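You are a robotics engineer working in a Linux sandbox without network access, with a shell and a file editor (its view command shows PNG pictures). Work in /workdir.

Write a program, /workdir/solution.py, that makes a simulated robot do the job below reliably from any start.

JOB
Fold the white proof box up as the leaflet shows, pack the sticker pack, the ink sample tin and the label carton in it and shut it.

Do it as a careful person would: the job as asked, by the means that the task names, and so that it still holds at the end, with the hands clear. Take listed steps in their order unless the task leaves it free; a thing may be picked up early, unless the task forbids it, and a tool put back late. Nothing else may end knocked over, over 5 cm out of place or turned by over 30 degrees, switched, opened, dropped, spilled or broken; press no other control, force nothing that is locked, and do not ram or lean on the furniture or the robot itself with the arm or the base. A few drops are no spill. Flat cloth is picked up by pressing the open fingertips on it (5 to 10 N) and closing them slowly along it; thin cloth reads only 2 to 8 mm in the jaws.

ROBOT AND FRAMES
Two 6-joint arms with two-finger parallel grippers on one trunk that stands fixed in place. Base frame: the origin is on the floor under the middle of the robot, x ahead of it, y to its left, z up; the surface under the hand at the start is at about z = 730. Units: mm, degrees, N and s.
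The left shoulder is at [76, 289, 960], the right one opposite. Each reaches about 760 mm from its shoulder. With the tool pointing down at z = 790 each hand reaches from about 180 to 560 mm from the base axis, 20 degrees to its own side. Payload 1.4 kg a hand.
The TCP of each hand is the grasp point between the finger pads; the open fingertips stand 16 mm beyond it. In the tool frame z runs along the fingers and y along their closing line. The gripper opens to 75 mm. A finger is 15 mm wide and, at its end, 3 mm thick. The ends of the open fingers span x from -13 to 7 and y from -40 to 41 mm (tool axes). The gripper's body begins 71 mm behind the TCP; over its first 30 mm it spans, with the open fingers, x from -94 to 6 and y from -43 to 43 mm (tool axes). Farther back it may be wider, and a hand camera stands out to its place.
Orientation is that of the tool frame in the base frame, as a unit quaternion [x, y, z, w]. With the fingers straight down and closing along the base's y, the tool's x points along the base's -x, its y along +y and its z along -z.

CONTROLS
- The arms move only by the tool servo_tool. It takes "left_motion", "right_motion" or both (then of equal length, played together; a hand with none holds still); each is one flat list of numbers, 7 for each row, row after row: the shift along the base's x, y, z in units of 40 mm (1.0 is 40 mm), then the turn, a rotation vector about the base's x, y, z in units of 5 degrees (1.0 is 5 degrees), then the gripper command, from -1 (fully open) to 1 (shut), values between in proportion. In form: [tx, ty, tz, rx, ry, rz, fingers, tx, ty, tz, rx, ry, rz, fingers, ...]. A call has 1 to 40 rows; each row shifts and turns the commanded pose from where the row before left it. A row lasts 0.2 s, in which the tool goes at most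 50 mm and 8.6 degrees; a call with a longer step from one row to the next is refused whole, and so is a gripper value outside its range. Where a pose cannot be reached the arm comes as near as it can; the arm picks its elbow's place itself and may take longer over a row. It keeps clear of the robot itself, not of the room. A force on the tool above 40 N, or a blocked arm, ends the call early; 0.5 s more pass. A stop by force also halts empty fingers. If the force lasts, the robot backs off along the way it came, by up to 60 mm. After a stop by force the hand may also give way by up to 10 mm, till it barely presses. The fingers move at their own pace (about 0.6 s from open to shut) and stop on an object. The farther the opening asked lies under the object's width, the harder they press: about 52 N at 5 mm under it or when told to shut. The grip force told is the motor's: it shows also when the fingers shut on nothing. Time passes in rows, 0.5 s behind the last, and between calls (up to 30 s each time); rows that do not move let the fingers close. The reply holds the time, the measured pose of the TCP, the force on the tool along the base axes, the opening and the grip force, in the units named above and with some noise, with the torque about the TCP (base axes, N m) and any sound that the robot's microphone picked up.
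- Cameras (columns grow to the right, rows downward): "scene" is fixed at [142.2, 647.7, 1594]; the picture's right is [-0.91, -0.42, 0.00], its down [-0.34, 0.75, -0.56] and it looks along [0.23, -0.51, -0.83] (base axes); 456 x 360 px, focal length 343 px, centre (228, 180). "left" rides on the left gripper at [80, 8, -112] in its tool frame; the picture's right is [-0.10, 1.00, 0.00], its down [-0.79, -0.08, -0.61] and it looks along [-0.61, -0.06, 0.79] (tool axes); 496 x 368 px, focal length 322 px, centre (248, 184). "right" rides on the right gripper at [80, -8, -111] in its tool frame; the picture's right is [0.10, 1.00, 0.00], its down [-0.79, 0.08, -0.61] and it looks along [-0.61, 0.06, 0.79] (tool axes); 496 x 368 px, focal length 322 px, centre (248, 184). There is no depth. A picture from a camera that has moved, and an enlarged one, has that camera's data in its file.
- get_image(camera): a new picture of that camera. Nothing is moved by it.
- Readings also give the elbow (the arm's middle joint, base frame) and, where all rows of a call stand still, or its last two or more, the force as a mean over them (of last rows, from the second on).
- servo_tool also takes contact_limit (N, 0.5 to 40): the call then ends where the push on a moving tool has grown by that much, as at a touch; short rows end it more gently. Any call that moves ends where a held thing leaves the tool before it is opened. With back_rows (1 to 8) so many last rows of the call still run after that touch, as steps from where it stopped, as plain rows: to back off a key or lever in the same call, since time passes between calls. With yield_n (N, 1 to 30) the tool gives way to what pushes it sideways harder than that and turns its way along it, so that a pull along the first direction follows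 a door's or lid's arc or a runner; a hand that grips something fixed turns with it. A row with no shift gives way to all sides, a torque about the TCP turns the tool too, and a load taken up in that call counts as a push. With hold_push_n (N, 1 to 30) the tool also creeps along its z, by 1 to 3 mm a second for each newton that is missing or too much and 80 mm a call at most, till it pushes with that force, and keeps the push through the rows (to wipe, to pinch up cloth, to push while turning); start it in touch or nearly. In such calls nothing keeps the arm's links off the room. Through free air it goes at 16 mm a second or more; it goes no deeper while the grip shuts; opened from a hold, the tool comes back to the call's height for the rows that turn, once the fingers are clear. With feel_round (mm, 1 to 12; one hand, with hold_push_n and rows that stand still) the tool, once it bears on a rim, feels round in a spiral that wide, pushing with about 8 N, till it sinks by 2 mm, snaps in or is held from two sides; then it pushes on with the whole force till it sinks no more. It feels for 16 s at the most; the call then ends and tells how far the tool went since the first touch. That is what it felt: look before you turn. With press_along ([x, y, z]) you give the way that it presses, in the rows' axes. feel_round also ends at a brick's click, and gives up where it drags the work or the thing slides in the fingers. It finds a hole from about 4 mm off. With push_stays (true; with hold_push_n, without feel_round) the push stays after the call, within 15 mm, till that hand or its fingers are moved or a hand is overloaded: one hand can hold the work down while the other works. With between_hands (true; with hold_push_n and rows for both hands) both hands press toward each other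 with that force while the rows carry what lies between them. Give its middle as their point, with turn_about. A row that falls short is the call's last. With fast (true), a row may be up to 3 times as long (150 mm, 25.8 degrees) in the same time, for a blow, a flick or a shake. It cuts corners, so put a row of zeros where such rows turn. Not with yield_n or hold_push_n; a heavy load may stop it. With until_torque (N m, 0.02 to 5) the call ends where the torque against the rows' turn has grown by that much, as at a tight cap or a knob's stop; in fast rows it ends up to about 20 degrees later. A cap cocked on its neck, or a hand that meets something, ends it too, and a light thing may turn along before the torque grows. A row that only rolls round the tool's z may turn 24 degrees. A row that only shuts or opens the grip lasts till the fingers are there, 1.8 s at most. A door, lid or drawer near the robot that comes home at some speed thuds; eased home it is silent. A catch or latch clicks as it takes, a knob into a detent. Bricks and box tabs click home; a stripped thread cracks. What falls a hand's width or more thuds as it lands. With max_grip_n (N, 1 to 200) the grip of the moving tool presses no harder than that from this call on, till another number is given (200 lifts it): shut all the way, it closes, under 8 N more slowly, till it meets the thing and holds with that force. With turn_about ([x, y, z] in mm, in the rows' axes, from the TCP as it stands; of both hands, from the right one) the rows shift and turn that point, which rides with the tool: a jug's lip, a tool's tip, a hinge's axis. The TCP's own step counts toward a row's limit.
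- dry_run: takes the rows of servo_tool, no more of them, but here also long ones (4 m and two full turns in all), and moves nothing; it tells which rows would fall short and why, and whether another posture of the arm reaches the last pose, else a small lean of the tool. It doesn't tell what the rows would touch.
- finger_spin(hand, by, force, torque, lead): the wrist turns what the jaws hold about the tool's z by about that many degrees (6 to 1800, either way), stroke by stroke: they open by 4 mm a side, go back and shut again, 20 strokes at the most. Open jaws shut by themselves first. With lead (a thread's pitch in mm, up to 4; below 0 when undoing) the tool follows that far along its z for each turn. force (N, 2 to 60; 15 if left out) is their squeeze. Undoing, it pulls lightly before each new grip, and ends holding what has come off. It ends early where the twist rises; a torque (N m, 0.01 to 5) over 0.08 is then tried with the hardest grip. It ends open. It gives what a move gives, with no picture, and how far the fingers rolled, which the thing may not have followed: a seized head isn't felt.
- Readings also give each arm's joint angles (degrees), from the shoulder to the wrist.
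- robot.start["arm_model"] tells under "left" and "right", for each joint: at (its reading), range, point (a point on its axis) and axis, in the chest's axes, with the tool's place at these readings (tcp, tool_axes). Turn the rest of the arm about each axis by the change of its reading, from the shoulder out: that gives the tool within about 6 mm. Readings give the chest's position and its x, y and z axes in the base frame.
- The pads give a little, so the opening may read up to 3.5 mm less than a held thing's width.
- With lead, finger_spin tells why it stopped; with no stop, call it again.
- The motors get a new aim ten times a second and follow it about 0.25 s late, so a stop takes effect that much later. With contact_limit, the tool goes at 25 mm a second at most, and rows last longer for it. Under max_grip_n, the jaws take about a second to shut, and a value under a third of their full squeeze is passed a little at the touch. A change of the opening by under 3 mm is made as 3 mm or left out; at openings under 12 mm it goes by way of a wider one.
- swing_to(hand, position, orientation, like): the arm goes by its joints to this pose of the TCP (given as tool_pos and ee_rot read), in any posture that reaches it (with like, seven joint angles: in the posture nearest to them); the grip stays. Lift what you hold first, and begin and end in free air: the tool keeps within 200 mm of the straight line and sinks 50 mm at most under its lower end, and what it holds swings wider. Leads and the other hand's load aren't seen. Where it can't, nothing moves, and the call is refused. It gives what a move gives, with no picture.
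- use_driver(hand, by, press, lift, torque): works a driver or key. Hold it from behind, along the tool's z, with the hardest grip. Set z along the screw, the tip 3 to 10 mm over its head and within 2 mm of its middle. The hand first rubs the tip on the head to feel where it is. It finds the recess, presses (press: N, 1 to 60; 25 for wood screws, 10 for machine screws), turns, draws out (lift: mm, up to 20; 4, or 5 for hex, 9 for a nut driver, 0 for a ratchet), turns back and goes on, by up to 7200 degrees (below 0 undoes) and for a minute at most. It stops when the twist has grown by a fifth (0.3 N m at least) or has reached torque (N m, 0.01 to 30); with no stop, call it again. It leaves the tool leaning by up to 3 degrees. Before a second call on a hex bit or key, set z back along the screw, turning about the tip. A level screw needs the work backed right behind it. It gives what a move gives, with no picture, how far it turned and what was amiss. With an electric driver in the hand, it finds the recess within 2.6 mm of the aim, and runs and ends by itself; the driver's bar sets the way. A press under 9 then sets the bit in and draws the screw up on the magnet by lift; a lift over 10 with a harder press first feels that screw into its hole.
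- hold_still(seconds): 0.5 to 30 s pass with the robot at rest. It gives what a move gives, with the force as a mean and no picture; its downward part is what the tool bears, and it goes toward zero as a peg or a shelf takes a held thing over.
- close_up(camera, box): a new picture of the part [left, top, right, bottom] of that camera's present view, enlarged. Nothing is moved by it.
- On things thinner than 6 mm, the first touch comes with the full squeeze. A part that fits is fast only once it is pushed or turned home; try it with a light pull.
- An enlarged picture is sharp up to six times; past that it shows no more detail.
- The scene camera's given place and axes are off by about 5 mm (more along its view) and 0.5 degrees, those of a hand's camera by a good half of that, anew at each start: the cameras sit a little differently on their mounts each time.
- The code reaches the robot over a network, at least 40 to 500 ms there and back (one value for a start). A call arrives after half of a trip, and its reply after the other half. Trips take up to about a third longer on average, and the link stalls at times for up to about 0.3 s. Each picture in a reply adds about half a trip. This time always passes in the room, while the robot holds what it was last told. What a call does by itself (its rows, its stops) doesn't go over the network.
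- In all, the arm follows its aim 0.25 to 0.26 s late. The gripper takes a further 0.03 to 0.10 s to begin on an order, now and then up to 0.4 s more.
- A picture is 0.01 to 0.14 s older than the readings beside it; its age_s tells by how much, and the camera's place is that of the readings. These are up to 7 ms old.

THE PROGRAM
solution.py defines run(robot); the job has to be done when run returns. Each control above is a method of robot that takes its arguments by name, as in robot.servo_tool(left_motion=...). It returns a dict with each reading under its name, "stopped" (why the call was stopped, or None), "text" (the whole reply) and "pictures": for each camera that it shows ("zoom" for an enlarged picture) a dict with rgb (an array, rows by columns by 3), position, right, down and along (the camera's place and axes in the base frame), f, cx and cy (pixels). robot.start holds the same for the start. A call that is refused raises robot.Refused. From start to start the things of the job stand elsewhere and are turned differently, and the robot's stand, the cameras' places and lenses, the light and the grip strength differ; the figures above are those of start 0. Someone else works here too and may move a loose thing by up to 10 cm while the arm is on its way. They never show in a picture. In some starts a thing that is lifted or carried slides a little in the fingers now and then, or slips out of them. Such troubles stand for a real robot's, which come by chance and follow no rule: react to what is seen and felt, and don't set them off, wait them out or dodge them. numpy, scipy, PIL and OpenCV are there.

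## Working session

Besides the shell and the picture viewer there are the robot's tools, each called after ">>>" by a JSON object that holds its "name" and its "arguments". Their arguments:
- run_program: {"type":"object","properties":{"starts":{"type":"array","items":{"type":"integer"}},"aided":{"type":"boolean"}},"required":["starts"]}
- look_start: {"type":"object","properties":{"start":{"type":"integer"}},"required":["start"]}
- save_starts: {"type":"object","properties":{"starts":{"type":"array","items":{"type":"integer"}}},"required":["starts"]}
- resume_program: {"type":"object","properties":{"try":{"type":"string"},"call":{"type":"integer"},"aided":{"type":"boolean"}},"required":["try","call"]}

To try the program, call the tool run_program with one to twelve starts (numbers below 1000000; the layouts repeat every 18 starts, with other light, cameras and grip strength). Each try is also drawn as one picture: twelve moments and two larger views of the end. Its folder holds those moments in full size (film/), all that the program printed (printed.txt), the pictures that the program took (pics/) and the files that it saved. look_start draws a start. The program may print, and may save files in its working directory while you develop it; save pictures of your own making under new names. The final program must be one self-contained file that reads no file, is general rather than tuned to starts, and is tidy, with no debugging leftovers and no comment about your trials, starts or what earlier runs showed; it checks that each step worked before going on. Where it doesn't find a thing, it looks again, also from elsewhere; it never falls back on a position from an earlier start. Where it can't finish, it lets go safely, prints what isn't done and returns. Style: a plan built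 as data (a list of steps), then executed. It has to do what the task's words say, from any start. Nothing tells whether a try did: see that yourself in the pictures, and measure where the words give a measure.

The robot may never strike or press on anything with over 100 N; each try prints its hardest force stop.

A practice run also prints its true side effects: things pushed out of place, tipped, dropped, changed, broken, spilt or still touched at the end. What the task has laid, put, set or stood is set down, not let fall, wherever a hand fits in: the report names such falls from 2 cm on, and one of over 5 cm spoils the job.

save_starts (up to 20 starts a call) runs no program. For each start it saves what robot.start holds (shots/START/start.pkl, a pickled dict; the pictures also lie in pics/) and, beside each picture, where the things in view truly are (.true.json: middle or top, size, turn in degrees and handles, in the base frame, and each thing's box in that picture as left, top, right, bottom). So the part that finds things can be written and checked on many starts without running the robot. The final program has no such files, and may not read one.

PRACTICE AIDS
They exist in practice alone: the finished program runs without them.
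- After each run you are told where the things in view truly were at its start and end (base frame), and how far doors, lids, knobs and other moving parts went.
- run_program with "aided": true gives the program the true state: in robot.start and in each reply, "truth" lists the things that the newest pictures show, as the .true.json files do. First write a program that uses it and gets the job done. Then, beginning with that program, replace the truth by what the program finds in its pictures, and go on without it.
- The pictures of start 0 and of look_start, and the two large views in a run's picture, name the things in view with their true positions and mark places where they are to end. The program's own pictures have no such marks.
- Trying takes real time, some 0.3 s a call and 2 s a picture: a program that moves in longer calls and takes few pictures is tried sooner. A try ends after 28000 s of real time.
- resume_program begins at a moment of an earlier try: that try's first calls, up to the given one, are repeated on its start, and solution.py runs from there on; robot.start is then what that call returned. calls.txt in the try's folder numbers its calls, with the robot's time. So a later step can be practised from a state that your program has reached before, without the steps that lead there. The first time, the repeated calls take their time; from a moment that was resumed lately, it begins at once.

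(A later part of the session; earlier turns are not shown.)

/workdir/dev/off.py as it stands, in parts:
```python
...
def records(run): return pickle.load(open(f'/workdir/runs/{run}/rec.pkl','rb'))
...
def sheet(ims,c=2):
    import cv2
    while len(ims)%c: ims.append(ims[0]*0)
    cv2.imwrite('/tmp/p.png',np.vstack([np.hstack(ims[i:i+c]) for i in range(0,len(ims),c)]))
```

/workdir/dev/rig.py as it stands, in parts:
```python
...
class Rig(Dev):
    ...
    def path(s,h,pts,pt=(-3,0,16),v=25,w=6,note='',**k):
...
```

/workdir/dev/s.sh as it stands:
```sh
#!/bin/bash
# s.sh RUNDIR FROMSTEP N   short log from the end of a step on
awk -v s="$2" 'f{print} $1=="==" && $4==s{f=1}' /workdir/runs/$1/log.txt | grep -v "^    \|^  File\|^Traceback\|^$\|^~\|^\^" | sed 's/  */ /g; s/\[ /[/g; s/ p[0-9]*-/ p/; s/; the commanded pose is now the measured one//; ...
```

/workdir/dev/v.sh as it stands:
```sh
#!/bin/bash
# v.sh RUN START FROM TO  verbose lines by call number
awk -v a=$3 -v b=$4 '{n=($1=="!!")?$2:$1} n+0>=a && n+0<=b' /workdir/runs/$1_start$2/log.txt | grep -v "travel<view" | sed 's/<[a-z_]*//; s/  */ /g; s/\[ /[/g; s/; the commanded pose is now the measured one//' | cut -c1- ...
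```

```bash
cd /workdir; cat src/8_lid.py; cat src/8b_packing.py
```

```text
# ---------------------------------------------------------------- the lid

LID = ['lid', 'lid flap', 'left lid wing', 'right lid wing']
LIFTED, RAISED = {'back wall': 16, 'lid': 2}, {'back wall': 44, 'lid': 20}
ASTRIDE = 44    # the opening with which one finger lies on the lid and the other behind the back wall


def on_lid(wall, lid, a, off=0):
    """How far back and how high a spot of the lid's outside is, a given way from its crease."""
    spot = 86.5 + MID * 1j + 49.9 * cis(wall) + (a - (MID + off) * 1j) * cis(wall + lid * (a > 0))
    return spot.real, spot.imag


def on_flap(lid, flap, depth, off=-2):
    """The same for a spot of the flap's outside, with the back wall upright."""
    spot = complex(*on_lid(90, lid, 163.1, -MID)) + (depth - (MID + off) * 1j) * cis(90 + lid + flap)
    return spot.real, spot.imag


class Closer(Folder):
    """Raising the lid and shutting it."""

    def midline(self, yaw, lean, v, z, point=tip()):
        """The fingertips at a place over the box's middle line, the hand leaning toward the back."""
        return self.box.frame() * placed(turn(X, -lean) @ turn(Z, yaw) @ fingers(), vec(0, v, z), point)

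    @action
    def hold_floor(self, arm):
        """Presses the box's floor down with the shut fingertips, leaning away from the lid."""
        def pose(yaw, lean, z):
            return self.midline(yaw, lean, -24, z)
        how = yield Reach(arm, product((90, 270), (-28, -24)), lambda *how: [pose(*how, 70), pose(*how, 2)], lambda yaw, lean: 2 * lean, press=22)
        self.travel(arm, pose(*how, 20), 0, tolerance=3)
        self.move(arm, *touch(pose(*how, 2)), Way(pose(*how, 2), push=[(tip(), -22 * Z)]))

    @action
    def lift_lid(self, arm):
        """Lifts the lid by its flap, pulling it straight so that the back wall's crease gives, till it stays high enough for a finger to get under it."""
        wall, lid, flap = (self.box.angle[name] for name in ('back wall', 'lid', 'lid flap'))

        def folded(top, part):
            return self.box.bent({'back wall': wall + part * (top - wall), 'lid': lid + part * max(0, 8 - lid), 'lid flap': flap + 4 * (part > .1)})

        def pose(flip, lean, top, part, up=0):
            R = np.array([np.cross(flip * Z, -Y), flip * Z, -Y]).T @ turn(Y, lean)
            return folded(top, part).panel('lid flap') * placed(R, vec(0, 309.5 + up, MID))
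        how = yield Reach(arm, product((1, -1), (0, -15, 15), (38, 46)), lambda *how: [pose(*how, 0, 40), *(pose(*how, part) for part in (0, .5, 1))],
                          lambda flip, lean, top: .3 * abs(lean) - top)
        self.travel(arm, pose(*how, 0, 40), 30, tolerance=2)
        self.move(arm, Way(pose(*how, 0), speed=15), Way(None, 0, rows=5), max_grip_n=20)
        self.move(arm, *[Way(pose(*how, part), push=[(tip(), 6 * min(1, 3 * part) * folded(how[2], part).panel('lid').R[:, 1])], rows=1) for part in np.linspace(0, 1, 16)])
        self.wait(8)
        self.move(arm, *[Way(pose(*how, part), rows=1) for part in np.linspace(1, .5, 6)], Way(None, 36, rows=4), Way(pose(*how, .45, 45)))

    def behind(self, lean, z):
        """Where the fingertips come down behind the lid."""
        return self.midline(90, lean, on_lid(self.box.angle['back wall'], self.box.angle['lid'], 163)[0] + 26, z)

    @action
    def swing_lid(self, arm):
        """Pushes the lid up from under its far end: first the back wall rises, and once that stands the lid's crease gives."""
        wall, lid = self.box.angle['back wall'], self.box.angle['lid']
        v, z = on_lid(wall, lid, 144, 16)
        path = [(v, max(z, 14)), *(on_lid(*angles, 144) for angles in (*np.linspace((wall + 6, lid), (86, max(lid, 20)), 8), (90, 30), (90, 40)))]
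        lean, = yield Reach(arm, product((35, 40, 45)), lambda lean: [self.behind(35, path[0][1]), *(self.midline(90, lean, *p) for p in path[::2])],
                            lambda lean: .2 * abs(lean - 40), LID)
        self.travel(arm, self.behind(35, path[0][1]), 0, tolerance=3)
        self.move(arm, *[Way(self.midline(90, lean, *p), speed=20) for p in path])
        self.wait(12)
        back = [on_lid(*angles, 144) for angles in ((84, 30), (64, 24), (44, 18), (30, 12))]
        self.move(arm, *[Way(self.midline(90, lean, *p), speed=20) for p in back], Way(self.midline(90, 35, back[-1][0] + 30, back[-1][1])))

    @action
    def hold_front(self, arm):
        """A fingertip on the front wall's top keeps the box from sliding."""
        path = [(-80, 90), (-80, 53), (-125, 95), (-64, 85)]
        self.front = yield Reach(arm, product((90, 270), (-55, -50)), lambda *how: [self.midline(*how, *p) for p in path], lambda yaw, lean: .2 * lean)
        self.travel(arm, self.midline(*self.front, -80, 64), 0, tolerance=1.5)
        T = self.midline(*self.front, -80, 55)
        self.move(arm, Way(T, speed=8), Way(T, push=[(tip(), -12 * Z)]))

    @action
    def lower_lid(self, arm):
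        """One finger stands the back wall up and brings the lid most of the way down; the other ends as a stop behind the wall."""
        wall, lid, back = self.box.angle['back wall'], self.box.angle['lid'], self.box.frame().R[:, 1]

        def pose(lean, wall, lid, off=-4.5):
            return self.midline(90, min(lean, 190 - wall - lid), *on_lid(wall, lid, 42, off), tip(-1, ASTRIDE))
        path = [*np.linspace((wall, lid), (90, max(lid, 44)), 4), (90, 54), (90, 61), (90, 66)]
        lean, = yield Reach(arm, product((40, 45, 50)), lambda lean: [self.behind(lean, 45), *(pose(lean, *p) for p in path[::2]), pose(lean, 90, 90)],
                            lambda lean: .2 * abs(lean - 45), LID)
        self.travel(arm, self.behind(lean, 45), 0, tolerance=4)
        self.move(arm, Way(pose(lean, wall, lid, 30), ASTRIDE), Way(pose(lean, wall, lid, 6)))
        for wall, lid in path[1:]:
            force = lid / 20 * (cos(wall + lid) * Z - sin(wall + lid) * back)
            self.track(arm, pose(lean, wall, lid), tolerance=2, push=[(tip(-1, ASTRIDE), force)])
        self.wait(8)
        self.box = self.box.bent({'back wall': 90, 'lid': 67})

    def feel_lid(self, arm):
        """Notes the box's place from where the fingers astride the lid's crease are, and tells the lid's angle."""
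        B = self.box.frame()
        front, rear = B.inv()(arm.true()([tip(side, arm.opening) for side in (-1, 1)]))[:, 1:] @ (1, 1j)
        self.box = self.box.moved((*B((0, rear.real - 86.5, 0))[:2], self.box.pose[2]))
        return np.angle(-1j * (front - rear.real - 51.4j), True) - 4

    def sight_lid(self, arm, angle):
        """Notes the half-shut lid's angle, near a given one, from a picture from the side."""
        picture = self.peer(arm, self.box.frame()((0, -50, 70)), 400, 15, -20)
        fit = max((Fit(self.box.bent({'lid': angle + by}), [picture], (5, 3, 2), [6 if name in LID[:2] else 2 for name in HINGES], reaches=(7, 5, 4, 3, 2, 2))
                   for by in (-6, -3, 0, 3, 6)), key=Fit.share)
        self.box = self.box.bent({'lid': fit.box.angle['back wall'] + fit.box.angle['lid'] - 91 if fit.share() > .62 else angle})

    def follow_lid(self, arm, angle, down, forward):
        """The way on which the hand that is astride the lid's crease takes the lid to another angle, with its fingers' forces."""
        T, B = arm.true(arm.goal), self.box.frame()
        swing = about(T(tip(1, ASTRIDE)), B.R[:, 0], angle - self.box.angle['lid'])
        self.box = self.box.bent({'lid': angle})
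        return Way(swing * T, push=[(tip(-1, ASTRIDE), -down * Z), (tip(1, ASTRIDE), -forward * B.R[:, 1])], rows=5)

    def lead_flap(self, arm, holder, depth):
        """A fingertip bends the flap back, so far from its crease, and goes down with it to the front wall's top."""
        at, lid, flap = partial(self.midline, *self.front), self.box.angle['lid'], min(self.box.angle['lid flap'], 62)
        v, z = on_flap(lid, flap - 8, depth, 3)
        self.travel(arm, at(v - 16, z + 8), 0, tolerance=2)
        self.track(arm, at(v, z), tolerance=1.5)
        path = [(lid, 3, 2, on_flap(lid, flap + 10, depth), 1), (lid + 1, 2.5, 3.5, on_flap(lid + 1, 90, depth), 3),
                (lid + 2, 3, 4, on_flap(lid + 2, 103, depth - 3), 4), *((a, 4.5, 4.5, on_flap(a, 106, depth - 7), 5) for a in np.linspace(lid + 6, 80, 3))]
        for angle, down, forward, spot, push in path:
            T = at(spot[0], max(spot[1], 56))
            self.play((holder, [self.follow_lid(holder, angle, down, forward)]), (arm, [Way(T, push=[(tip(), push * self.box.frame().R[:, 1])], rows=5)]))
            self.settle(arm, T, 3, tries=2)
            self.settle(holder, holder.true(holder.goal), 2.5, tries=2, gain=.6)
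        arm.extra[:] = holder.extra[:] = 0

    def tuck_flap(self, arm, holder):
        """Brings the flap in behind the front wall while the other hand is astride the lid's crease."""
        at = partial(self.midline, *self.front)
        holder.extra[:], holder.goal = 0, holder.q
        self.move(holder, self.follow_lid(holder, self.box.angle['lid'], 3.3, 1.5))
        self.move(arm, Way(at(-80, 54), rows=3), Way(at(-84, 58)), Way(at(-135, 62)))
        for depth in (31, 26, 21):
            felt = self.feel_lid(holder)
            self.sight_lid(arm, felt)
            bias = self.box.angle['lid'] - felt
            self.lead_flap(arm, holder, depth)
            inside = self.feel_lid(holder) + bias > 76
            self.play((holder, [self.follow_lid(holder, *((86, 5, 1) if inside else (65, 3, 1.5)))]), (arm, [Way(at(-86, 62), rows=5), Way(at(-125, 72))]))
            if inside:
                self.feel_lid(holder)
                self.box = self.box.bent({'lid': 90, 'lid flap': 86})
                return
        raise Trouble('the flap does not go in')

    @action
    def press_lid(self, arm):
        how = yield Reach(arm, product((0, 90, 180, 270), (-10, -20, -30, -40)), lambda *how: [self.midline(*how, -55, z) for z in (110, 53)],
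                          lambda yaw, lean: .2 * abs(lean), LID)
        T = self.midline(*how, -55, 53)
        self.travel(arm, T.shifted(40 * Z), 0, tolerance=3)
        self.move(arm, Way(T, speed=8), Way(T, push=[(tip(), -4 * Z)]))
        self.wait(8)
        self.let_go(arm)
# ---------------------------------------------------------------- packing

def grasp(place, turned, lean, tilt):
    """The tool frame that takes an item across its width."""
    x, y, z, yaw = place
    height = 3 + corner_drop(lean) + 10 * cos(lean) + 26 * abs(sin(tilt))
    return planar(x, y, yaw, z) * placed(turn(Z, 90 + turned) @ fingers(tilt, lean), height * Z, tip() - 10 * Z)


def backed(T, by):
    return T.shifted(-by * T.R[:, 2])


class Packer(Closer):
    """Finding the items and laying them in the box."""

    def inside(self, place):
        return np.abs(self.box.frame().inv()(place[:3])[:2]).max() < 72

    def spot_item(self, name, picture, most=2.5):
        """Notes where an item is, if this picture shows it well enough."""
        place, miss = find_item(name, picture, self.items[name][2])
        if place is not None:
            on_board = cv2.pointPolygonTest(np.float32(self.board[:, :2]), tuple(map(float, place[:2])), False) > 0
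            place, miss = find_item(name, picture, BOARD_FLOOR if on_board else TABLE + 3 * self.inside(place))
        if miss < most:
            self.items[name] = place
            self.list_things()
        return miss < most

    def seek_item(self, name):
        """Looks for an item where it was, then in the box and over the table."""
        x, y = self.items[name][:2]
        for spot, distance in (((x, y), 280), ((x, y), 420), (self.box.pose[:2], 350), *((spot, 400) for spot in BESIDE)):
            with suppress(OutOfReach):
                if self.spot_item(name, self.peer(self.right, vec(*spot, TABLE), distance), 3.5):
                    return
        raise Trouble(f'the {name} is not to be seen')

    @action
    def transfer(self, arm, name):
        """Takes an item and sets it down in the box; gives up where it is not where it was seen or is not held."""
        item, seen = ITEMS[name], self.items[name]
        wide, B = item.width + 16, self.box.frame()

        def grips(turned, lean, tilt, laid):
            goal = (*B((*item.spot, 3)), self.box.pose[2] + laid - turned)
            return grasp(self.items[name], turned, lean, tilt), grasp(goal, turned, lean, tilt)

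        def poses(*how):
            take, put = grips(*how)
            return [backed(take, 70), take.shifted(60 * Z), take, put.shifted(66 * Z), put]
        turns = (0, 180) if item.width < item.length else range(0, 360, 30)
        how = yield Reach(arm, product(turns, range(-40, 41, 10), (0, -8, 8), (0, 180)), poses, lambda turned, lean, tilt, laid: .15 * abs(lean) + abs(tilt))
        self.travel(arm, backed(grips(*how)[0], 70), OPEN, tolerance=3)
        self.wait(.5)
        if not self.spot_item(name, self.shoot(arm)) or np.linalg.norm(self.items[name][:2] - seen[:2]) > 20:
            return
        self.items[name][3] = seen[3] + wrap(2 * (self.items[name][3] - seen[3])) / 2 * (item.width < item.length)
        take, put = grips(*how)
        self.track(arm, backed(take, 44), wide, 1.2, max_grip_n=item.grip)
        self.move(arm, Way(take, speed=8), Way(take, rows=2))
        if arm.miss(take) < 6:
            self.move(arm, Way(None, 0, rows=10))
        if abs(arm.opening - item.width) < 7 and self.move(arm, Way(take.shifted(25 * Z), speed=8)):
            self.travel(arm, put.shifted(62 * Z), tolerance=1.5)
            self.move(arm, Way(put.shifted(5 * Z), speed=10), Way(put, speed=3), Way(put, push=[(tip(), -1.5 * Z)], rows=4))
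            self.items[name] = np.r_[B((*item.spot, 3)), self.box.pose[2]]
        T = arm.true(arm.goal)
        self.move(arm, Way(T, wide - 2, rows=4), Way(T.shifted(70 * Z), speed=12))

    @action
    def draw_near(self, arm, name):
        """Presses on an item with the open fingertips and draws it toward the shoulder."""
        x, y, z, yaw = self.items[name]
        toward = unit((arm.chain.points[0] - (x, y, z)) * (1, 1, 0))
        top = vec(x, y, z + ITEMS[name].height + 1) + 8 * toward

        def pose(flip, lean):
            return placed(np.array([-toward, np.cross(toward, Z), Z]).T @ turn(Z, 90) @ fingers(0, lean, flip), top + corner_drop(lean) * Z)
        T = pose(*(yield Reach(arm, product((1, -1), range(-60, 61, 10)), lambda *how: [pose(*how).shifted(by) for by in (40 * Z, 0, 70 * toward)],
                               lambda flip, lean: .2 * abs(lean))))
        self.travel(arm, T.shifted(20 * Z), 30, tolerance=2)
        down = [(tip(), -5 * Z)]
        self.move(arm, Way(T, speed=6), Way(T, push=down), Way(T.shifted(70 * toward), push=down, speed=6), Way(T.shifted(70 * toward), push=down, rows=2))
        self.let_go(arm)
        self.items[name][:3] += 70 * toward
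```

```bash
cd /workdir; for s in 37 43; do echo "=== $s"; W=170 dev/s.sh 104_start$s 8 60 | grep -v "^ spot"; done; dev/v.sh 104 37 930 950 | cut -c1-110
```

```text
=== 37
PRINT Once more, since the label carton is not to be seen
== 1060 trouble
 transfer[0,-20,0,0] p127 [361 125 -8.3] s0 BW=29(34) LID=32(25) LBE=85(84)
PRINT Once more, since the label carton is not to be seen
== 1097 trouble
 transfer[0,-20,0,0] p136 [360 124 -8.3] s0 BW=29(34) LID=31(25)
PRINT Once more, since the label carton is not to be seen
== 1134 trouble
st):
RuntimeError: enough
end 1134 t2324
=== 43
PRINT Once more, since the label carton is not to be seen
== 1131 trouble
 transfer[180,-10,0,0] p132 [345 121 -8.3] s0 WT=92(86) BW=30(34) LID=29(23) LBE=87(87)
PRINT Once more, since the label carton is not to be seen
== 1168 trouble
 transfer[180,-10,0,0] p141 [346 121 -8.4] s0 WT=92(86) LID=28(23)
PRINT Once more, since the label carton is not to be seen
== 1205 trouble
st):
RuntimeError: enough
end 1205 t2221
 930 let_go r [-3.4 -68.3 73.7] miss [-1.2 -0.8 -3.4] w 0.0 F [2. 3. -1.] dq [0. 0.5 -0. 0.1 0.1 0.2]
 931 travel l [-113.2 346.4 153.6] miss [-2.1 -1.1 -0.4] w 36.5 F [2. 1. 0.] dq [0. 0. 0.2 0.3 0.2 0. ]
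 941 travel r [0.7 -23.8 21.1] miss [0.7 0.1 1. ] w 0.0 F [-2. -1. 1.] dq [0. -0.1 -0.2 0.3 0.2 -0. ]
 942 hold_floor r [-2. -27.6 -3.6] miss [-2. -3.7 -5.6] w 0.0 F [1. 1. 19.] dq [0. 0.6 -0.1 0.7 0.3 -0.2]
 944 travel l [0.3 316.4 43.6] miss [0.2 1. -1.1] w 2.0 F [-2. -2. 1.] dq [-0. -0.1 0.3 -0.6 0.1 0.2]
 !! 945 swing_lid the right forearm leant on something, up to 9 N
 945 swing_lid l [3.2 12.5 161.6] miss [3.1 17.5 -1.1] w 0.0 F [-1. 6. 4.] dq [-2. -0.3 -0.3 1.1 2.3 -1. ]
 !! 946 wait the right forearm leant on something, up to 8 N
 !! 947 swing_lid the right forearm leant on something, up to 6 N
 947 swing_lid l [0.8 267. 122.5] miss [0.7 -0.7 0.8] w 0.0 F [-4. -4. -0.] dq [0. -0.1 0. -0.1 -0.2 0.3]
 948 let_go r [-1. -23.5 2.4] miss [1.9 2.7 5.1] w 0.0 F [-3. -3. 2.] dq [-0.2 -0.4 -0.1 -0.3 -0.7 0.1]
 949 let_go r [-2.2 -69.3 74.4] miss [-0.8 -0.9 -2.4] w 0.0 F [4. 3. -2.] dq [0. 0.4 -0.2 0.5 0.2 0.2]
 950 travel l [-112.3 345.7 153.6] miss [2.1 1.3 -0.4] w 0.0 F [2. 3. 1.] dq [0. 0.2 -0.2 -0.3 -0.2 -0.4]
```

```bash
cd /workdir; for s in 36 37 39 42 43 44 45; do echo "=== $s"; awk '$1=="==" && $4==8{f=1} f' runs/104_start$s/log.txt | grep -v "^    " | sed 's/  */ /g; s/\[ /[/g' | cut -c1-130 | head -${N:-34}; done 2>&1 | head -150
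```

```text
=== 36
== 1233 t2446 8 raise the back wall and the lid
 spot 1237 stick False [464.1 -83.9 739. 8.6] e[-5.1 -3.3] in[66.2 -200.7]
 spot 1241 stick True [467.8 -81.4 739. 7.2] e[-1.5 -0.9] in[66.2 -200.7]
 spot 1245 stick True [461.8 -81.2 739. 188.8] e[-7.5 -0.6] in[66.2 -200.7]
 spot 1255 stick False [461.8 -81.2 739. 8.8] e[-7.5 -0.6] in[66.2 -200.7]
 spot 1259 stick False [461.8 -81.2 739. 8.8] e[-7.5 -0.6] in[66.2 -200.7]
 spot 1263 stick True [468.3 -77.3 739. 8.3] e[-1. 3.2] in[66.2 -200.7]
 spot 1267 stick True [463. -82.5 739. 8.4] e[-6.3 -2. ] in[66.2 -200.7]
 spot 1279 stick False [367.4 147.4 733. 0.4] e[2.1 -1. ] in[-36.1 29.1]
 spot 1283 stick False [367.4 147.4 733. 0.4] e[2.1 -1. ] in[-36.1 29.1]
 spot 1287 stick True [365.4 148.4 733. 2.6] e[0.1 -0.1] in[-36.1 29.1]
 spot 1291 ink s False [467.4 -169.9 739. 172.9] e[-4.9 -0.4] in[68.5 -289.7]
 spot 1295 ink s False [467.4 -169.9 739. 172.9] e[-4.9 -0.4] in[68.5 -289.7]
 spot 1299 ink s False [467.4 -169.9 739. 172.9] e[-4.9 -0.4] in[68.5 -289.7]
 spot 1303 ink s False [467.4 -169.9 739. 172.9] e[-4.9 -0.4] in[68.5 -289.7]
 spot 1307 ink s True [466.5 -169.1 739. 37.7] e[-5.8 0.5] in[68.5 -289.7]
 spot 1311 ink s True [465.1 -174.8 739. 52.5] e[-7.2 -5.3] in[68.5 -289.7]
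 spot 1325 ink s False [445.4 146. 733. 0.4] e[-7.9 -0.5] in[51.9 26.4]
 spot 1329 ink s True [454. 147. 733. 94.4] e[0.7 0.6] in[51.9 26.4]
 spot 1333 label True [481.6 -257.9 739. 1.9] e[-6.7 -0.4] in[83.9 -377.9]
 spot 1337 label True [479.4 -258.6 739. 1.4] e[-8.9 -1. ] in[83.9 -377.9]
 spot 1351 label False [411.8 88.7 733. 0.4] e[-2.5 -1.7] in[12.5 -29.3]
 spot 1355 label False [411.8 88.7 733. 0.4] e[-2.5 -1.7] in[12.5 -29.3]
 spot 1359 label False [411.8 88.7 733. 0.4] e[-2.5 -1.7] in[12.5 -29.3]
 spot 1363 label True [413.4 95.4 733. 180.9] e[-0.9 4.9] in[12.5 -29.3]
== 1363 t2623 9 pack the three items
 transfer[0,-20,0,0] p138-139 t2632 [401.2 120.3 0.5] e[2.9 0.8 0.4] s0.75 WT=72(85) IW=105(94)
 T 1404 [47.9 64.5][84.5 40.6] R[-82.7 86.9] lid69 p141 [-2.9 -2.1 -0.4] BW=91 LID=69 FL=66
 T 1406 [46.9 64.3][83.6 40.5] R[-76.8 79.5] lid70 p142 [-2.9 -2.1 -0.4] BW=91 LID=70 FL=84
 T 1408 [46.8 63. ][84. 40.1] R[-71.4 77.9] lid71 p143 [-2.9 -2.1 -0.4] BW=91 LID=71 FL=100
 T 1410 [46. 60.1][84.6 39.6] R[-72. 68.3] lid75 p144 [-2.9 -2.1 -0.4] BW=90 LID=76 FL=104
 T 1414 [44.9 58.9][84.4 40.2] R[-71.9 61.1] lid78 p145 [-2.9 -2.1 -0.4] BW=90 LID=78 FL=107
 T 1416 [44.1 57.6][84.4 40.7] R[-72.2 55.5] lid80 p146 [-2.9 -2.1 -0.4] BW=90 LID=80 FL=108
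 press_lid[90,-20] p147-148 t2749 [399.7 118.5 0.4] e[1.4 1.1 0.2] s0.78 WT=72(85) IW=105(94) FL=70(86)
=== 37
== 958 t2065 8 raise the back wall and the lid
 spot 962 stick True [464.7 -278.5 739. 85.8] e[-3.2 -1.2] in[158.1 -383.4]
 spot 966 stick True [463.7 -276.6 739. 85.8] e[-4.2 0.7] in[158.1 -383.4]
 spot 981 stick False [331.1 155.6 733. -7.5] e[-0.7 -4.1] in[-33.8 32.1]
 spot 985 stick False [331.1 155.6 733. -7.5] e[-0.7 -4.1] in[-33.8 32.1]
 spot 989 stick True [335.1 162.3 733. -5.5] e[3.3 2.6] in[-33.8 32.1]
 spot 993 ink s True [377.8 -262.5 739. -9. ] e[-3.1 -0.2] in[69.9 -379.8]
 spot 998 ink s True [376.9 -262.1 739. 43.8] e[-4. 0.2] in[69.9 -379.8]
 spot 1015 ink s True [410.3 144.8 733. 20.7] e[3.5 -1.9] in[42.3 29. ]
 spot 1019 label True [289.6 -259.3 739. 78.5] e[-1.2 1. ] in[-19.6 -389.6]
 spot 1023 label True [290.5 -258.3 739. 78.9] e[-0.4 2. ] in[-19.6 -389.6]
 spot 1036 label False [367. 91.4 733. -7.5] e[-0.8 -2.3] in[10.5 -28.6]
 spot 1040 label False [367. 91.4 733. -7.5] e[-0.8 -2.3] in[10.5 -28.6]
 spot 1044 label False [367. 91.4 733. -7.5] e[-0.8 -2.3] in[10.5 -28.6]
 spot 1048 label False [367. 91.4 733. -7.5] e[-0.8 -2.3] in[10.5 -28.6]
 spot 1052 label False [367. 91.4 733. -7.5] e[-0.8 -2.3] in[10.5 -28.6]
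 spot 1056 label False [367. 91.4 733. -7.5] e[-0.8 -2.3] in[10.5 -28.6]
 spot 1060 label False [367. 91.4 733. -7.5] e[-0.8 -2.3] in[10.5 -28.6]
PRINT Once more, since the label carton is not to be seen
== 1060 t2231 trouble
 transfer[0,-20,0,0] p126-127 t2244 [361.6 125. -8.3] e[4.7 1.3 -0.1] s0.83 BW=29(34) LID=32(25) LBE=85(84)
 spot 1073 label False [367. 91.4 733. -7.5] e[-0.8 -2.3] in[10.7 -30.1]
 spot 1077 label False [367. 91.4 733. -7.5] e[-0.8 -2.3] in[10.7 -30.1]
 spot 1081 label False [367. 91.4 733. -7.5] e[-0.8 -2.3] in[10.7 -30.1]
 spot 1085 label False [367. 91.4 733. -7.5] e[-0.8 -2.3] in[10.7 -30.1]
 spot 1089 label False [367. 91.4 733. -7.5] e[-0.8 -2.3] in[10.7 -30.1]
 spot 1093 label False [367. 91.4 733. -7.5] e[-0.8 -2.3] in[10.7 -30.1]
 spot 1097 label False [367. 91.4 733. -7.5] e[-0.8 -2.3] in[10.7 -30.1]
PRINT Once more, since the label carton is not to be seen
== 1097 t2277 trouble
 transfer[0,-20,0,0] p135-136 t2290 [360.9 124.4 -8.3] e[4. 0.8 -0.1] s0.85 BW=29(34) LID=31(25)
 spot 1110 label False [367. 91.4 733. -7.5] e[-0.8 -2.3] in[11.3 -29.4]
 spot 1114 label False [367. 91.4 733. -7.5] e[-0.8 -2.3] in[11.3 -29.4]
 spot 1118 label False [367. 91.4 733. -7.5] e[-0.8 -2.3] in[11.3 -29.4]
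=== 39
== 927 t1998 8 raise the back wall and the lid
 spot 931 stick True [493.4 -333.7 739. 144.4] e[0.2 -1.2] in[-21.7 -373.7]
 spot 935 stick True [495. -333.5 739. -36.4] e[1.8 -1. ] in[-21.7 -373.7]
 spot 952 stick False [426.2 63.7 733. 7.8] e[-2. 1.3] in[-32.2 26.5]
 spot 956 stick False [426.2 63.7 733. 7.8] e[-2. 1.3] in[-32.2 26.5]
 spot 960 stick True [431.5 63.4 733. 7.6] e[3.3 0.9] in[-32.2 26.5]
 spot 964 ink s True [554.5 -269.7 739. -33.6] e[0.3 -1.1] in[47.5 -318.6]
 spot 968 ink s True [553.3 -268.4 739. 49.7] e[-0.9 0.2] in[47.5 -318.6]
 spot 985 ink s True [508.5 70.9 733. 4.5] e[3.3 0.5] in[45.2 23.9]
 spot 989 label True [605. -196.9 739. -41.7] e[-0.2 -2.3] in[108.1 -252.3]
 spot 994 label True [604.1 -195. 739. 136.4] e[-1.2 -0.5] in[108.1 -252.3]
 spot 1011 label True [479.2 11.3 733. 7.3] e[3. -0.2] in[8.4 -30.6]
== 1011 t2119 9 pack the three items
 transfer[0,-40,0,0] p116-117 t2128 [464.2 40.7 7.9] e[4. 2.2 -0. ] s0.80 WT=86(82) IW=90(97)
 T 1063 [48.1 67.2][85.1 42.5] R[-79.7 98.4] lid65 p119 [-4.2 -1.4 0. ] BW=90 LID=66 FL=69
 T 1066 [46.6 66.4][83.7 41.7] R[-74.6 90.9] lid66 p120 [-3.2 -1.4 0. ] BW=90 LID=67 FL=87
 T 1068 [46.1 65.9][83.4 41.4] R[-68.2 88.3] lid67 p121 [-3.2 -2.4 0. ] BW=90 LID=67 FL=103
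 T 1070 [45.4 63.8][84. 42.] R[-68. 78.8] lid71 p122 [-3.2 -2.4 0. ] BW=90 LID=70 FL=110
 T 1074 [43.6 60.3][83.9 41.8] R[-67.8 62.7] lid76 p123 [-3.2 -2.4 0. ] BW=90 LID=75 FL=113
 T 1077 [42.6 58. ][84.1 42.6] R[-70.7 56.2] lid80 p124 [-3.2 -2.4 0. ] BW=90 LID=78 FL=110
 press_lid[0,-20] p125-126 t2255 [464.2 45.4 8.1] e[2.9 9. 0.2] s0.73 WT=87(82) IW=90(97) BW=97(90) LID=86(93) FL=66(88)
== 1097 t2255 10 shut the lid and tuck its flap in
end 1098 t2261
=== 42
== 870 t1736 8 raise the back wall and the lid
 spot 874 stick False [417.7 -123.3 739. 13.2] e[1.4 -0.2] in[-34. -243.5]
 spot 878 stick False [417.7 -123.3 739. 13.2] e[1.4 -0.2] in[-34. -243.5]
 spot 882 stick False [417.7 -123.3 739. 13.2] e[1.4 -0.2] in[-34. -243.5]
 spot 886 stick False [417.7 -123.3 739. 13.2] e[1.4 -0.2] in[-34. -243.5]
 spot 890 stick True [416.3 -122.9 739. 13.3] e[-0. 0.1] in[-34. -243.5]
 spot 894 stick True [416.5 -120.6 739. 14. ] e[0.2 2.5] in[-34. -243.5]
 spot 908 stick False [341.6 138. 733. 16. ] e[2.3 -2.9] in[-35.4 31.5]
 spot 912 stick False [341.6 138. 733. 16. ] e[2.3 -2.9] in[-35.4 31.5]
 spot 916 stick True [342.3 142.6 733. 16.2] e[3. 1.7] in[-35.4 31.5]
 spot 920 ink s True [427.2 -209.5 739. -2.1] e[-0.1 0.6] in[-47.4 -330.2]
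 spot 924 ink s True [427. -207.7 739. -1.3] e[-0.4 2.4] in[-47.4 -330.2]
 spot 939 ink s True [415.6 155.6 733. 5.6] e[3.3 -2.3] in[39.5 27.7]
 spot 943 label False [452.2 -290.4 739. 3.6] e[-0.1 6.7] in[-47.3 -420.7]
 spot 947 label False [452.2 -290.4 739. 3.6] e[-0.1 6.7] in[-47.3 -420.7]
 spot 951 label False [452.2 -290.4 739. 3.6] e[-0.1 6.7] in[-47.3 -420.7]
 spot 955 label False [452.2 -290.4 739. 3.6] e[-0.1 6.7] in[-47.3 -420.7]
 spot 959 label True [451.4 -295.9 739. 6.9] e[-0.9 1.2] in[-47.3 -420.7]
 spot 963 label True [452. -296.6 739. 6.3] e[-0.3 0.5] in[-47.3 -420.7]
 spot 980 label False [400.2 93.4 733. 16. ] e[2.8 -1.6] in[7.7 -28.7]
 spot 984 label True [397.9 96.3 733. 14.8] e[0.6 1.4] in[7.7 -28.7]
== 984 t1877 9 pack the three items
 transfer[0,-20,0,0] p122-123 t1885 [382.4 120.6 15.9] e[2.1 -0.3 -0.3] s0.79
 T 1025 [48.6 66.3][86. 42.4] R[-82.7 96.3] lid66 p125 [-2.2 -0.4 0.3] BW=91 LID=65 FL=70
 T 1029 [46.7 66.8][84.2 43.1] R[-72.8 85.9] lid67 p126 [-1.2 -1.4 0.3] BW=91 LID=64 FL=97
 T 1031 [46.5 66.2][84.2 42.8] R[-67.9 85.6] lid68 p127 [-1.2 -1.4 0.3] BW=91 LID=65 FL=105
 T 1035 [44.2 63.7][83.6 43.2] R[-67.4 76.5] lid72 p128 [-1.2 -1.4 0.3] BW=91 LID=69 FL=112
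 T 1037 [43.2 60.8][83.8 42.9] R[-68. 66.1] lid76 p129 [-1.2 -1.4 0.3] BW=91 LID=73 FL=113
 T 1039 [41.7 57.6][83.5 42.5] R[-69.2 54.3] lid80 p130 [-1.2 -2.4 0.3] BW=91 LID=78 FL=114
 press_lid[90,-30] p131-132 t1994 [381.7 125.8 15.6] e[0.4 7.9 -0.6] s0.71 BW=96(88) LID=86(94) FL=57(86)
== 1060 t1994 10 shut the lid and tuck its flap in
end 1061 t2001
=== 43
== 955 t1903 8 raise the back wall and the lid
 spot 959 stick False [379. -266.7 739. -11.8] e[1.9 1.9] in[87.7 -380.9]
 spot 963 stick False [379. -266.7 739. -11.8] e[1.9 1.9] in[87.7 -380.9]
 spot 967 stick False [379. -266.7 739. -11.8] e[1.9 1.9] in[87.7 -380.9]
 spot 971 stick True [378.1 -265.7 739. -13.1] e[1. 3.] in[87.7 -380.9]
 spot 980 stick True [378.1 -270. 739. -13. ] e[0.9 -1.3] in[87.7 -380.9]
 spot 997 stick False [315.9 153.5 733. -8.3] e[4.8 -0.8] in[-38.8 28.1]
 spot 1001 stick False [315.9 153.5 733. -8.3] e[4.8 -0.8] in[-38.8 28.1]
 spot 1005 stick True [312.6 155.5 733. -8. ] e[1.5 1.2] in[-38.8 28.1]
 spot 1009 ink s True [347.4 -352.6 739. 88.1] e[-0.7 -1. ] in[71. -467.2]
 spot 1013 ink s True [349.6 -349.7 739. 93.1] e[1.5 2. ] in[71. -467.2]
 !! 1020 transfer<pack stopped in row 4 (right hand): the held thing left the tool; the commanded pose is now the measured one
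 spot 1027 ink s True [349.5 -352.6 739. 125.6] e[0.3 -0.9] in[72. -467.]
 spot 1032 ink s True [349.4 -351.2 739. 3.5] e[0.3 0.5] in[72. -467.]
 spot 1047 ink s True [397.6 139.5 733. -22.9] e[2.5 1.1] in[46.6 24.5]
 spot 1051 label False [335.8 -441.1 739. -19.7] e[4.7 -0.4] in[67.1 -557.7]
 spot 1055 label True [338.3 -441.4 730. 160.7] e[7.2 -0.7] in[67.1 -557.7]
 spot 1059 label True [335.8 -441.1 730. 160.3] e[4.7 -0.4] in[67.1 -557.7]
 !! 1064 travel<transfer stopped in row 9 (right hand): the held thing left the tool; the commanded pose is now the measured one
 spot 1076 label False [350.9 88.7 733. -8.3] e[-77.2 384.4] in[142.1 -400.2]
 spot 1080 label False [350.9 88.7 733. -8.3] e[-77.2 384.4] in[142.1 -400.2]
 spot 1084 label False [350.9 88.7 733. -8.3] e[-77.2 384.4] in[142.1 -400.2]
```

```bash
cd /workdir; cat src/4b_survey.py; cat dev/off.py
```

```text
# ---------------------------------------------------------------- seeing the table and what stands on it

BOARD_FLOOR, BOARD_RIM = TABLE + 9, TABLE + 15
LEAFLET_HEIGHT, LEAFLET_LEAN = 270, 14
Item = namedtuple('Item', 'length width height hues saturation grip spot')     # a round one is as wide as long
ITEMS = {
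    'sticker pack': Item(80, 50, 20, (41, 70), .55, 12, (-34, 28)),
    'ink sample tin': Item(52, 52, 28, (-25, 12), .3, 14, (44, 26)),
    'label carton': Item(75, 45, 26, (195, 245), .35, 7, (10, -31)),
}


def near_blank(box, points):
    local = box.frame().inv()(points)
    return np.any([panel_at(local + 8 * vec(cos(a), sin(a), 0)) != 255 for a in range(0, 360, 45)], axis=0)


def edge_profiles(box, pictures, fans, signed):
    """For each point of these fans of lines on the table: how many pictures show an edge along the line through it."""
    profiles = np.zeros(fans.shape[:-1], np.float32)
    for picture in pictures:
        for profile, lines in zip(profiles, fans):
            profile += picture.evidence(lines[..., None, :], lines[0, 1] - lines[0, 0], np.array(signed), 3)
    return profiles * [~near_blank(box, lines) for lines in fans]


def fan(xs, y, yaws, half, step):
    """Lines on the table through each x at this y, for each of these turns from the y axis."""
    return np.float32([vec(0, y, TABLE) + xs[:, None, None] * X + np.arange(-half, half, step)[:, None] * (turn(Z, yaw) @ Y) for yaw in yaws])


def table_edge(box, pictures):
    """How far ahead of the robot the table begins; where the trunk hides that, the table is known only under the blank's floor."""
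    xs = np.arange(100, box.pose[0] - 60, 1.5)
    scores = edge_profiles(box, pictures, fan(xs, 105, np.linspace(-.9, .9, 5), 455, 8), False).sum(2).max(0)
    return xs[scores.argmax()] if scores.max() > 30 else box.pose[0] - 110


def leaflet_points(box, pictures):
    """Points on the face of the leaflet, which stands behind the blank and leans back."""
    yaws = np.arange(-30, 30.1, .75)
    lines = fan(np.arange(box.pose[0] + 110, 860, 2), 100, yaws, 440, 10)
    profiles = edge_profiles(box, pictures, lines, True)
    scores = uniform_filter1d(profiles, 36, axis=2).max(2)
    best = np.unravel_index(scores.argmax(), scores.shape)
    score, yaw, line, profile = scores[best], yaws[best[0]], lines[best], profiles[best]
    if score < 1:
        return None
    total = np.cumsum(profile - .15 * score)
    first, last = np.unravel_index(np.triu(total - total[:, None]).argmax(), (len(total),) * 2)
    up = turn(Z, yaw) @ vec(sin(LEAFLET_LEAN), 0, cos(LEAFLET_LEAN))
    return np.concatenate([line[max(first - 1, 0):last + 4:3] + h * up for h in np.arange(0, LEAFLET_HEIGHT + 1, 30)])


def colours(picture):
    """Hue, saturation and value, with the camera's colour cast taken out."""
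    rgb = picture.rgb.astype(np.float32)
    cast = np.median(rgb[picture.clear > 0], axis=0)
    return cv2.split(cv2.cvtColor(cv2.GaussianBlur(rgb / cast, (0, 0), .8), cv2.COLOR_RGB2HSV))


def blobs(mask):
    """The outlines of a mask's patches, the largest first."""
    outlines = cv2.findContours(np.uint8(mask), cv2.RETR_EXTERNAL, cv2.CHAIN_APPROX_NONE)[0]
    return [outline[:, 0] for outline in sorted(outlines, key=cv2.contourArea, reverse=True)]


def board_points(pictures, edge):
    """Points round the board on which the things lie."""
    grid = np.dstack(np.meshgrid(np.arange(edge - 20, 900, 3), np.arange(-600, 700, 3), BOARD_FLOOR))
    votes = 0
    for picture in pictures:
        _, saturation, value = colours(picture)
        votes = votes + sample(np.float32(np.where(saturation > .28, 1, -1) * (value > .4)), np.clip(picture.pixels(grid), -9, 999))
    for blob in blobs(tidy(votes > 0, 5, -7))[:1]:
        corners = cv2.boxPoints(cv2.minAreaRect(np.float32(grid[blob[:, 1], blob[:, 0], :2])))
        if 25000 < cv2.contourArea(corners) < 70000:
            return np.insert(along_edges(corners.astype(float), 15), 2, BOARD_RIM, axis=1)


def item_corners(name, place):
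    """The corners of an item that stands at x, y, z, turned by an angle."""
    length, width, height = ITEMS[name][:3]
    ring = [(a * length / 2, b * width / 2) for a, b in ((1, 1), (-1, 1), (-1, -1), (1, -1))] if width < length else [
        (length / 2 * cos(a), length / 2 * sin(a)) for a in range(0, 360, 15)]
    x, y, z, yaw = place
    return planar(x, y, yaw, z)([(*corner, z) for z in (height, 0) for corner in ring])


def find_item(name, picture, floor):
    """Where an item stands, from its coloured outline, and by how many millimetres that outline misses where it is in plain view."""
    height, (low, high), least = ITEMS[name][2:5]
    hue, saturation, value = colours(picture)
    ways, found = np.array([(cos(a), sin(a)) for a in range(0, 360, 15)]).T, []
    for rim in blobs(tidy(((hue - low) % 360 < high - low) & (saturation > least) & (value > .2), -3, 7))[:3]:
        extent, ends = (rim @ ways).max(0) + .8, rim[(rim @ ways).argmax(0)]
        plain = picture.clear[ends[:, 1], ends[:, 0]] > 0
        ray = picture.camera.R @ np.r_[((rim.min(0) + rim.max(0)) / 2 - picture.centre) / picture.f, 1]
        depth = (floor + height / 2 - picture.camera.p[2]) / min(ray[2], -.1)

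        def misfit(x):
            beyond = ((picture.pixels(item_corners(name, (*x[:2], floor, x[2]))) @ ways).max(0) - extent) * depth / picture.f
            return np.where(plain, beyond, np.minimum(beyond, 0))
        for yaw in (0, 45, 90, 135) if len(rim) > 50 and plain.mean() > .55 else ():
            fit = least_squares(misfit, np.r_[(picture.camera.p + depth * ray)[:2], yaw], loss='soft_l1')
            found.append((np.insert(fit.x, 2, floor), np.abs(fit.fun).sum() / plain.sum()))
    return min(found, key=lambda f: f[1], default=(None, np.inf))
"""import in a script: P = current sources, state(run,n) -> Job without a robot"""
import sys,os,glob,pickle,numpy as np
sys.path.insert(0,'/workdir/dev'); import harness
from harness import SHORT
os.makedirs('/tmp/mock',exist_ok=True)
code='\n\n'.join(open(f).read() for f in sorted(glob.glob('/workdir/src/[0-9]*.py'))); path=f'/tmp/mock/p{os.getpid()}.py'; open(path,'w').write(code)
P=harness.load(path)
def state(run,n):
    d,truth=pickle.load(open(f'/workdir/runs/{run}/state_{n}.pkl','rb')); j=P.Job.__new__(P.Job); vars(j).update(dict(failed=[],shunned=[],chosen=None,bounds={}),**d); return j
def records(run): return pickle.load(open(f'/workdir/runs/{run}/rec.pkl','rb'))
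def picture(j,r):
    for a in j.arms: a.q=r['q'][a.hand]; a.opening=r['w'][a.hand]; a.error=r['err'][a.hand]
    arm=j.left if r['cam']=='left' else j.right
    return P.Picture(arm,r['pic'],P.silhouette(arm,j.other(arm)))
def angles(r): return {x['name'][16:]:x['now'] for x in r['truth'] if 'now' in x}
def overlay(box,pic,camera=None,k=1.5):
    import cv2
    old=pic.camera
    if camera is not None: pic.camera=camera
    im=cv2.resize(np.ascontiguousarray(pic.rgb[:,:,::-1]),None,fx=k,fy=k,interpolation=cv2.INTER_CUBIC)
    Q,T,panel,signed=P.marks(box,pic)
    for p in pic.pixels(Q): cv2.circle(im,tuple(np.int32(np.clip((p+.5)*k,-99,9999))),1,(0,0,255),-1)
    pic.camera=old; return im
def sheet(ims,c=2):
    import cv2
    while len(ims)%c: ims.append(ims[0]*0)
    cv2.imwrite('/tmp/p.png',np.vstack([np.hstack(ims[i:i+c]) for i in range(0,len(ims),c)]))
```

```bash
cd /workdir; cat src/4a_vision.py | sed -n 1,110p
```

```text
# ---------------------------------------------------------------- seeing the box

SLOT = [(31.5, -81.3), (31.5, -76.7), (68, -76.7), (68, -81.3)]
SHEET_CORNER, SHEET_SCALE = vec(-150, -200), 4


def draw_sheet():
    """The flat blank as a raster of panel numbers, 255 where there is no card."""
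    sheet = np.full((550 * SHEET_SCALE, 300 * SHEET_SCALE), 255, np.uint8)
    for i, name in enumerate(PANELS):
        cv2.fillPoly(sheet, [np.int32(np.rint((outline(name) - SHEET_CORNER) * SHEET_SCALE))], i)
    return sheet


SHEET = draw_sheet()


def panel_at(points):
    i = np.clip(np.rint((points[..., :2] - SHEET_CORNER) * SHEET_SCALE), 0, np.array(SHEET.shape[::-1]) - 1).astype(int)
    return SHEET[i[..., 1], i[..., 0]]


def edge_samples():
    """Spots along the blank's cut edges and creases: panel, place, way out of the panel, and whether it is a crease."""
    found = []
    loops = [*((i, outline(name)) for i, name in enumerate(PANELS)), (0, np.array(SLOT)), (0, np.array(SLOT)[::-1] * (-1, 1))]
    for i, corners in loops:
        for a, b in zip(corners, np.roll(corners, -1, 0)):
            n, out = int(np.linalg.norm(b - a) / 5), unit(b - a)[::-1] * (1, -1)
            for spot in a + (b - a) * (np.arange(n)[:, None] + .5) / max(n, 1):
                beside = panel_at(spot + out)
                crease = i > 0 and beside == PANELS.index(HINGES[PANELS[i]][0])
                if crease or beside in (255, i):
                    found.append((i, *spot, MID, *out, 0, crease))
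    found = np.array(found)
    return found[:, 0].astype(int), found[:, 1:4], found[:, 4:7], found[:, 7] > 0


EDGE_PANEL, EDGE_SPOT, EDGE_OUT, EDGE_CREASE = edge_samples()


def marks(box, picture):
    """The box's edges that a camera should see: places, tangents (dark on their left), panels, and whether the dark side is known."""
    frames, eye = [box.panel(name) for name in PANELS], picture.camera.p
    R, origin = np.array([F.R for F in frames]), np.array([F.p for F in frames])
    spot = np.einsum('nij,nj->ni', R[EDGE_PANEL], EDGE_SPOT) + origin[EDGE_PANEL]
    out, up = np.einsum('nij,nj->ni', R[EDGE_PANEL], EDGE_OUT), R[EDGE_PANEL, :, 2]
    ray = eye - spot
    far = np.linalg.norm(ray, axis=1)
    facing, ahead = (ray * up).sum(1) / far, (ray * out).sum(1) / far
    face = np.where(facing > 0, 1, -1)[:, None] * up
    cut = ~EDGE_CREASE & (2 * MID * ahead * picture.f / far > .7)
    folded = vec(0, *box.angle.values())[EDGE_PANEL] > 35
    near = np.where(EDGE_CREASE, folded & (np.abs(facing) > .15), cut | (np.abs(facing) > .1))
    beyond = cut & (2 * MID * ahead * picture.f / far > 1.6) & (spot[:, 2] > TABLE + 6)
    inward = np.where(EDGE_CREASE & (facing > 0), MID, 0)[:, None] * out
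    P = np.r_[(spot + MID * face - inward)[near], (spot - MID * face)[beyond]]
    dark = np.r_[np.where(cut[:, None], -face, out)[near], face[beyond]]
    T = np.cross(up, out)
    T = np.r_[T[near], T[beyond]]
    T *= np.sign((np.cross(P - eye, T) * dark).sum(1))[:, None]
    panel = np.r_[EDGE_PANEL[near], EDGE_PANEL[beyond]]
    signed = np.r_[(cut | (~EDGE_CREASE & (face[:, 2] > .85)))[near], beyond[beyond]]

    local, lens = np.einsum('pji,pnj->pni', R, P - origin[:, None]), np.einsum('pji,pj->pi', R, eye - origin)[:, None]
    index, hidden = np.arange(len(PANELS))[:, None], False
    for level in (0, 2 * MID):
        t = (level - local[..., 2]) / (lens[..., 2] - local[..., 2] + 1e-9)
        hit = panel_at(local + t[..., None] * (lens - local)) == index
        hidden |= (hit & (t > .004) & (t < 1) & (index != panel)).any(0)
    return P[~hidden], T[~hidden], panel[~hidden], signed[~hidden]


def sample(image, at):
    return cv2.remap(image, at[..., 0].astype(np.float32), at[..., 1].astype(np.float32), cv2.INTER_LINEAR)


def tidy(mask, *steps):
    """Closes gaps (size above zero) and removes specks (below zero), in that order of steps."""
    mask = np.uint8(mask)
    for size in steps:
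        mask = cv2.morphologyEx(mask, cv2.MORPH_CLOSE if size > 0 else cv2.MORPH_OPEN, np.ones((abs(size),) * 2))
    return mask


class Picture:
    """A hand camera's picture, its edges, and where the camera was; what is dark and within these balls is the robot."""

    def __init__(self, arm, picture, balls):
        self.arm, self.q, self.camera = arm, arm.q.copy(), arm.camera(arm.q)
        self.rgb, self.f, self.centre = picture['rgb'], picture['f'], vec(picture['cx'], picture['cy']) - .5
        grey = cv2.GaussianBlur(np.float32(self.rgb.min(2)), (0, 0), 1.5)
        rays = np.dstack([*(np.mgrid[:grey.shape[0]:4, :grey.shape[1]:4][::-1] - self.centre[:, None, None]), np.full(grey[::4, ::4].shape, self.f)])
        centres = self.camera.inv()(balls[:, :3])
        ahead = rays @ centres.T / np.linalg.norm(rays, axis=2, keepdims=True)
        within = ((ahead > 0) & ((centres ** 2).sum(1) - ahead ** 2 < balls[:, 3] ** 2)).any(2)
        robot = tidy(grey < .4 * np.percentile(grey, 90), -5) & cv2.resize(np.uint8(within), grey.shape[::-1])
        self.clear = np.pad(1 - cv2.dilate(robot, np.ones((9, 9)))[2:-2, 2:-2], 2)

    @lru_cache(maxsize=4)
    def slope(self):
        shade = np.log(cv2.GaussianBlur(np.float32(self.rgb.min(2)), (0, 0), .8) + 10)
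        return np.dstack([cv2.Sobel(shade, cv2.CV_32F, *d) * self.clear / 8 for d in ((1, 0), (0, 1))])

    def pixels(self, points):
        d = (points - self.camera.p) @ self.camera.R
        return self.centre + self.f * d[..., :2] / np.maximum(d[..., 2:], 1e-3)

    def normals(self, P, T):
        n = np.cross(P - self.camera.p, T) @ self.camera.R[:, :2]
```

```bash
cd /workdir; cat > /tmp/a.py <<'E'
import sys; sys.path.insert(0,'dev')
from off import *
import cv2
ims=[]
for run,ns in (('104_start37',(1036,1040,1044)),('104_start42',(874,882,943)),('104_start36',(1291,1299,1351)),('104_start43',(959,1076,1084))):
    R={r['n']:r for r in records(run)}
    for n in ns:
        im=np.ascontiguousarray(R[n]['pic']['rgb'][:,:,::-1]); cv2.putText(im,f'{run[-2:]} {n}',(5,20),0,.6,(0,0,255),2); ims.append(im)
sheet(ims,3)
E
python3 /tmp/a.py
```

```text
(no output)
```

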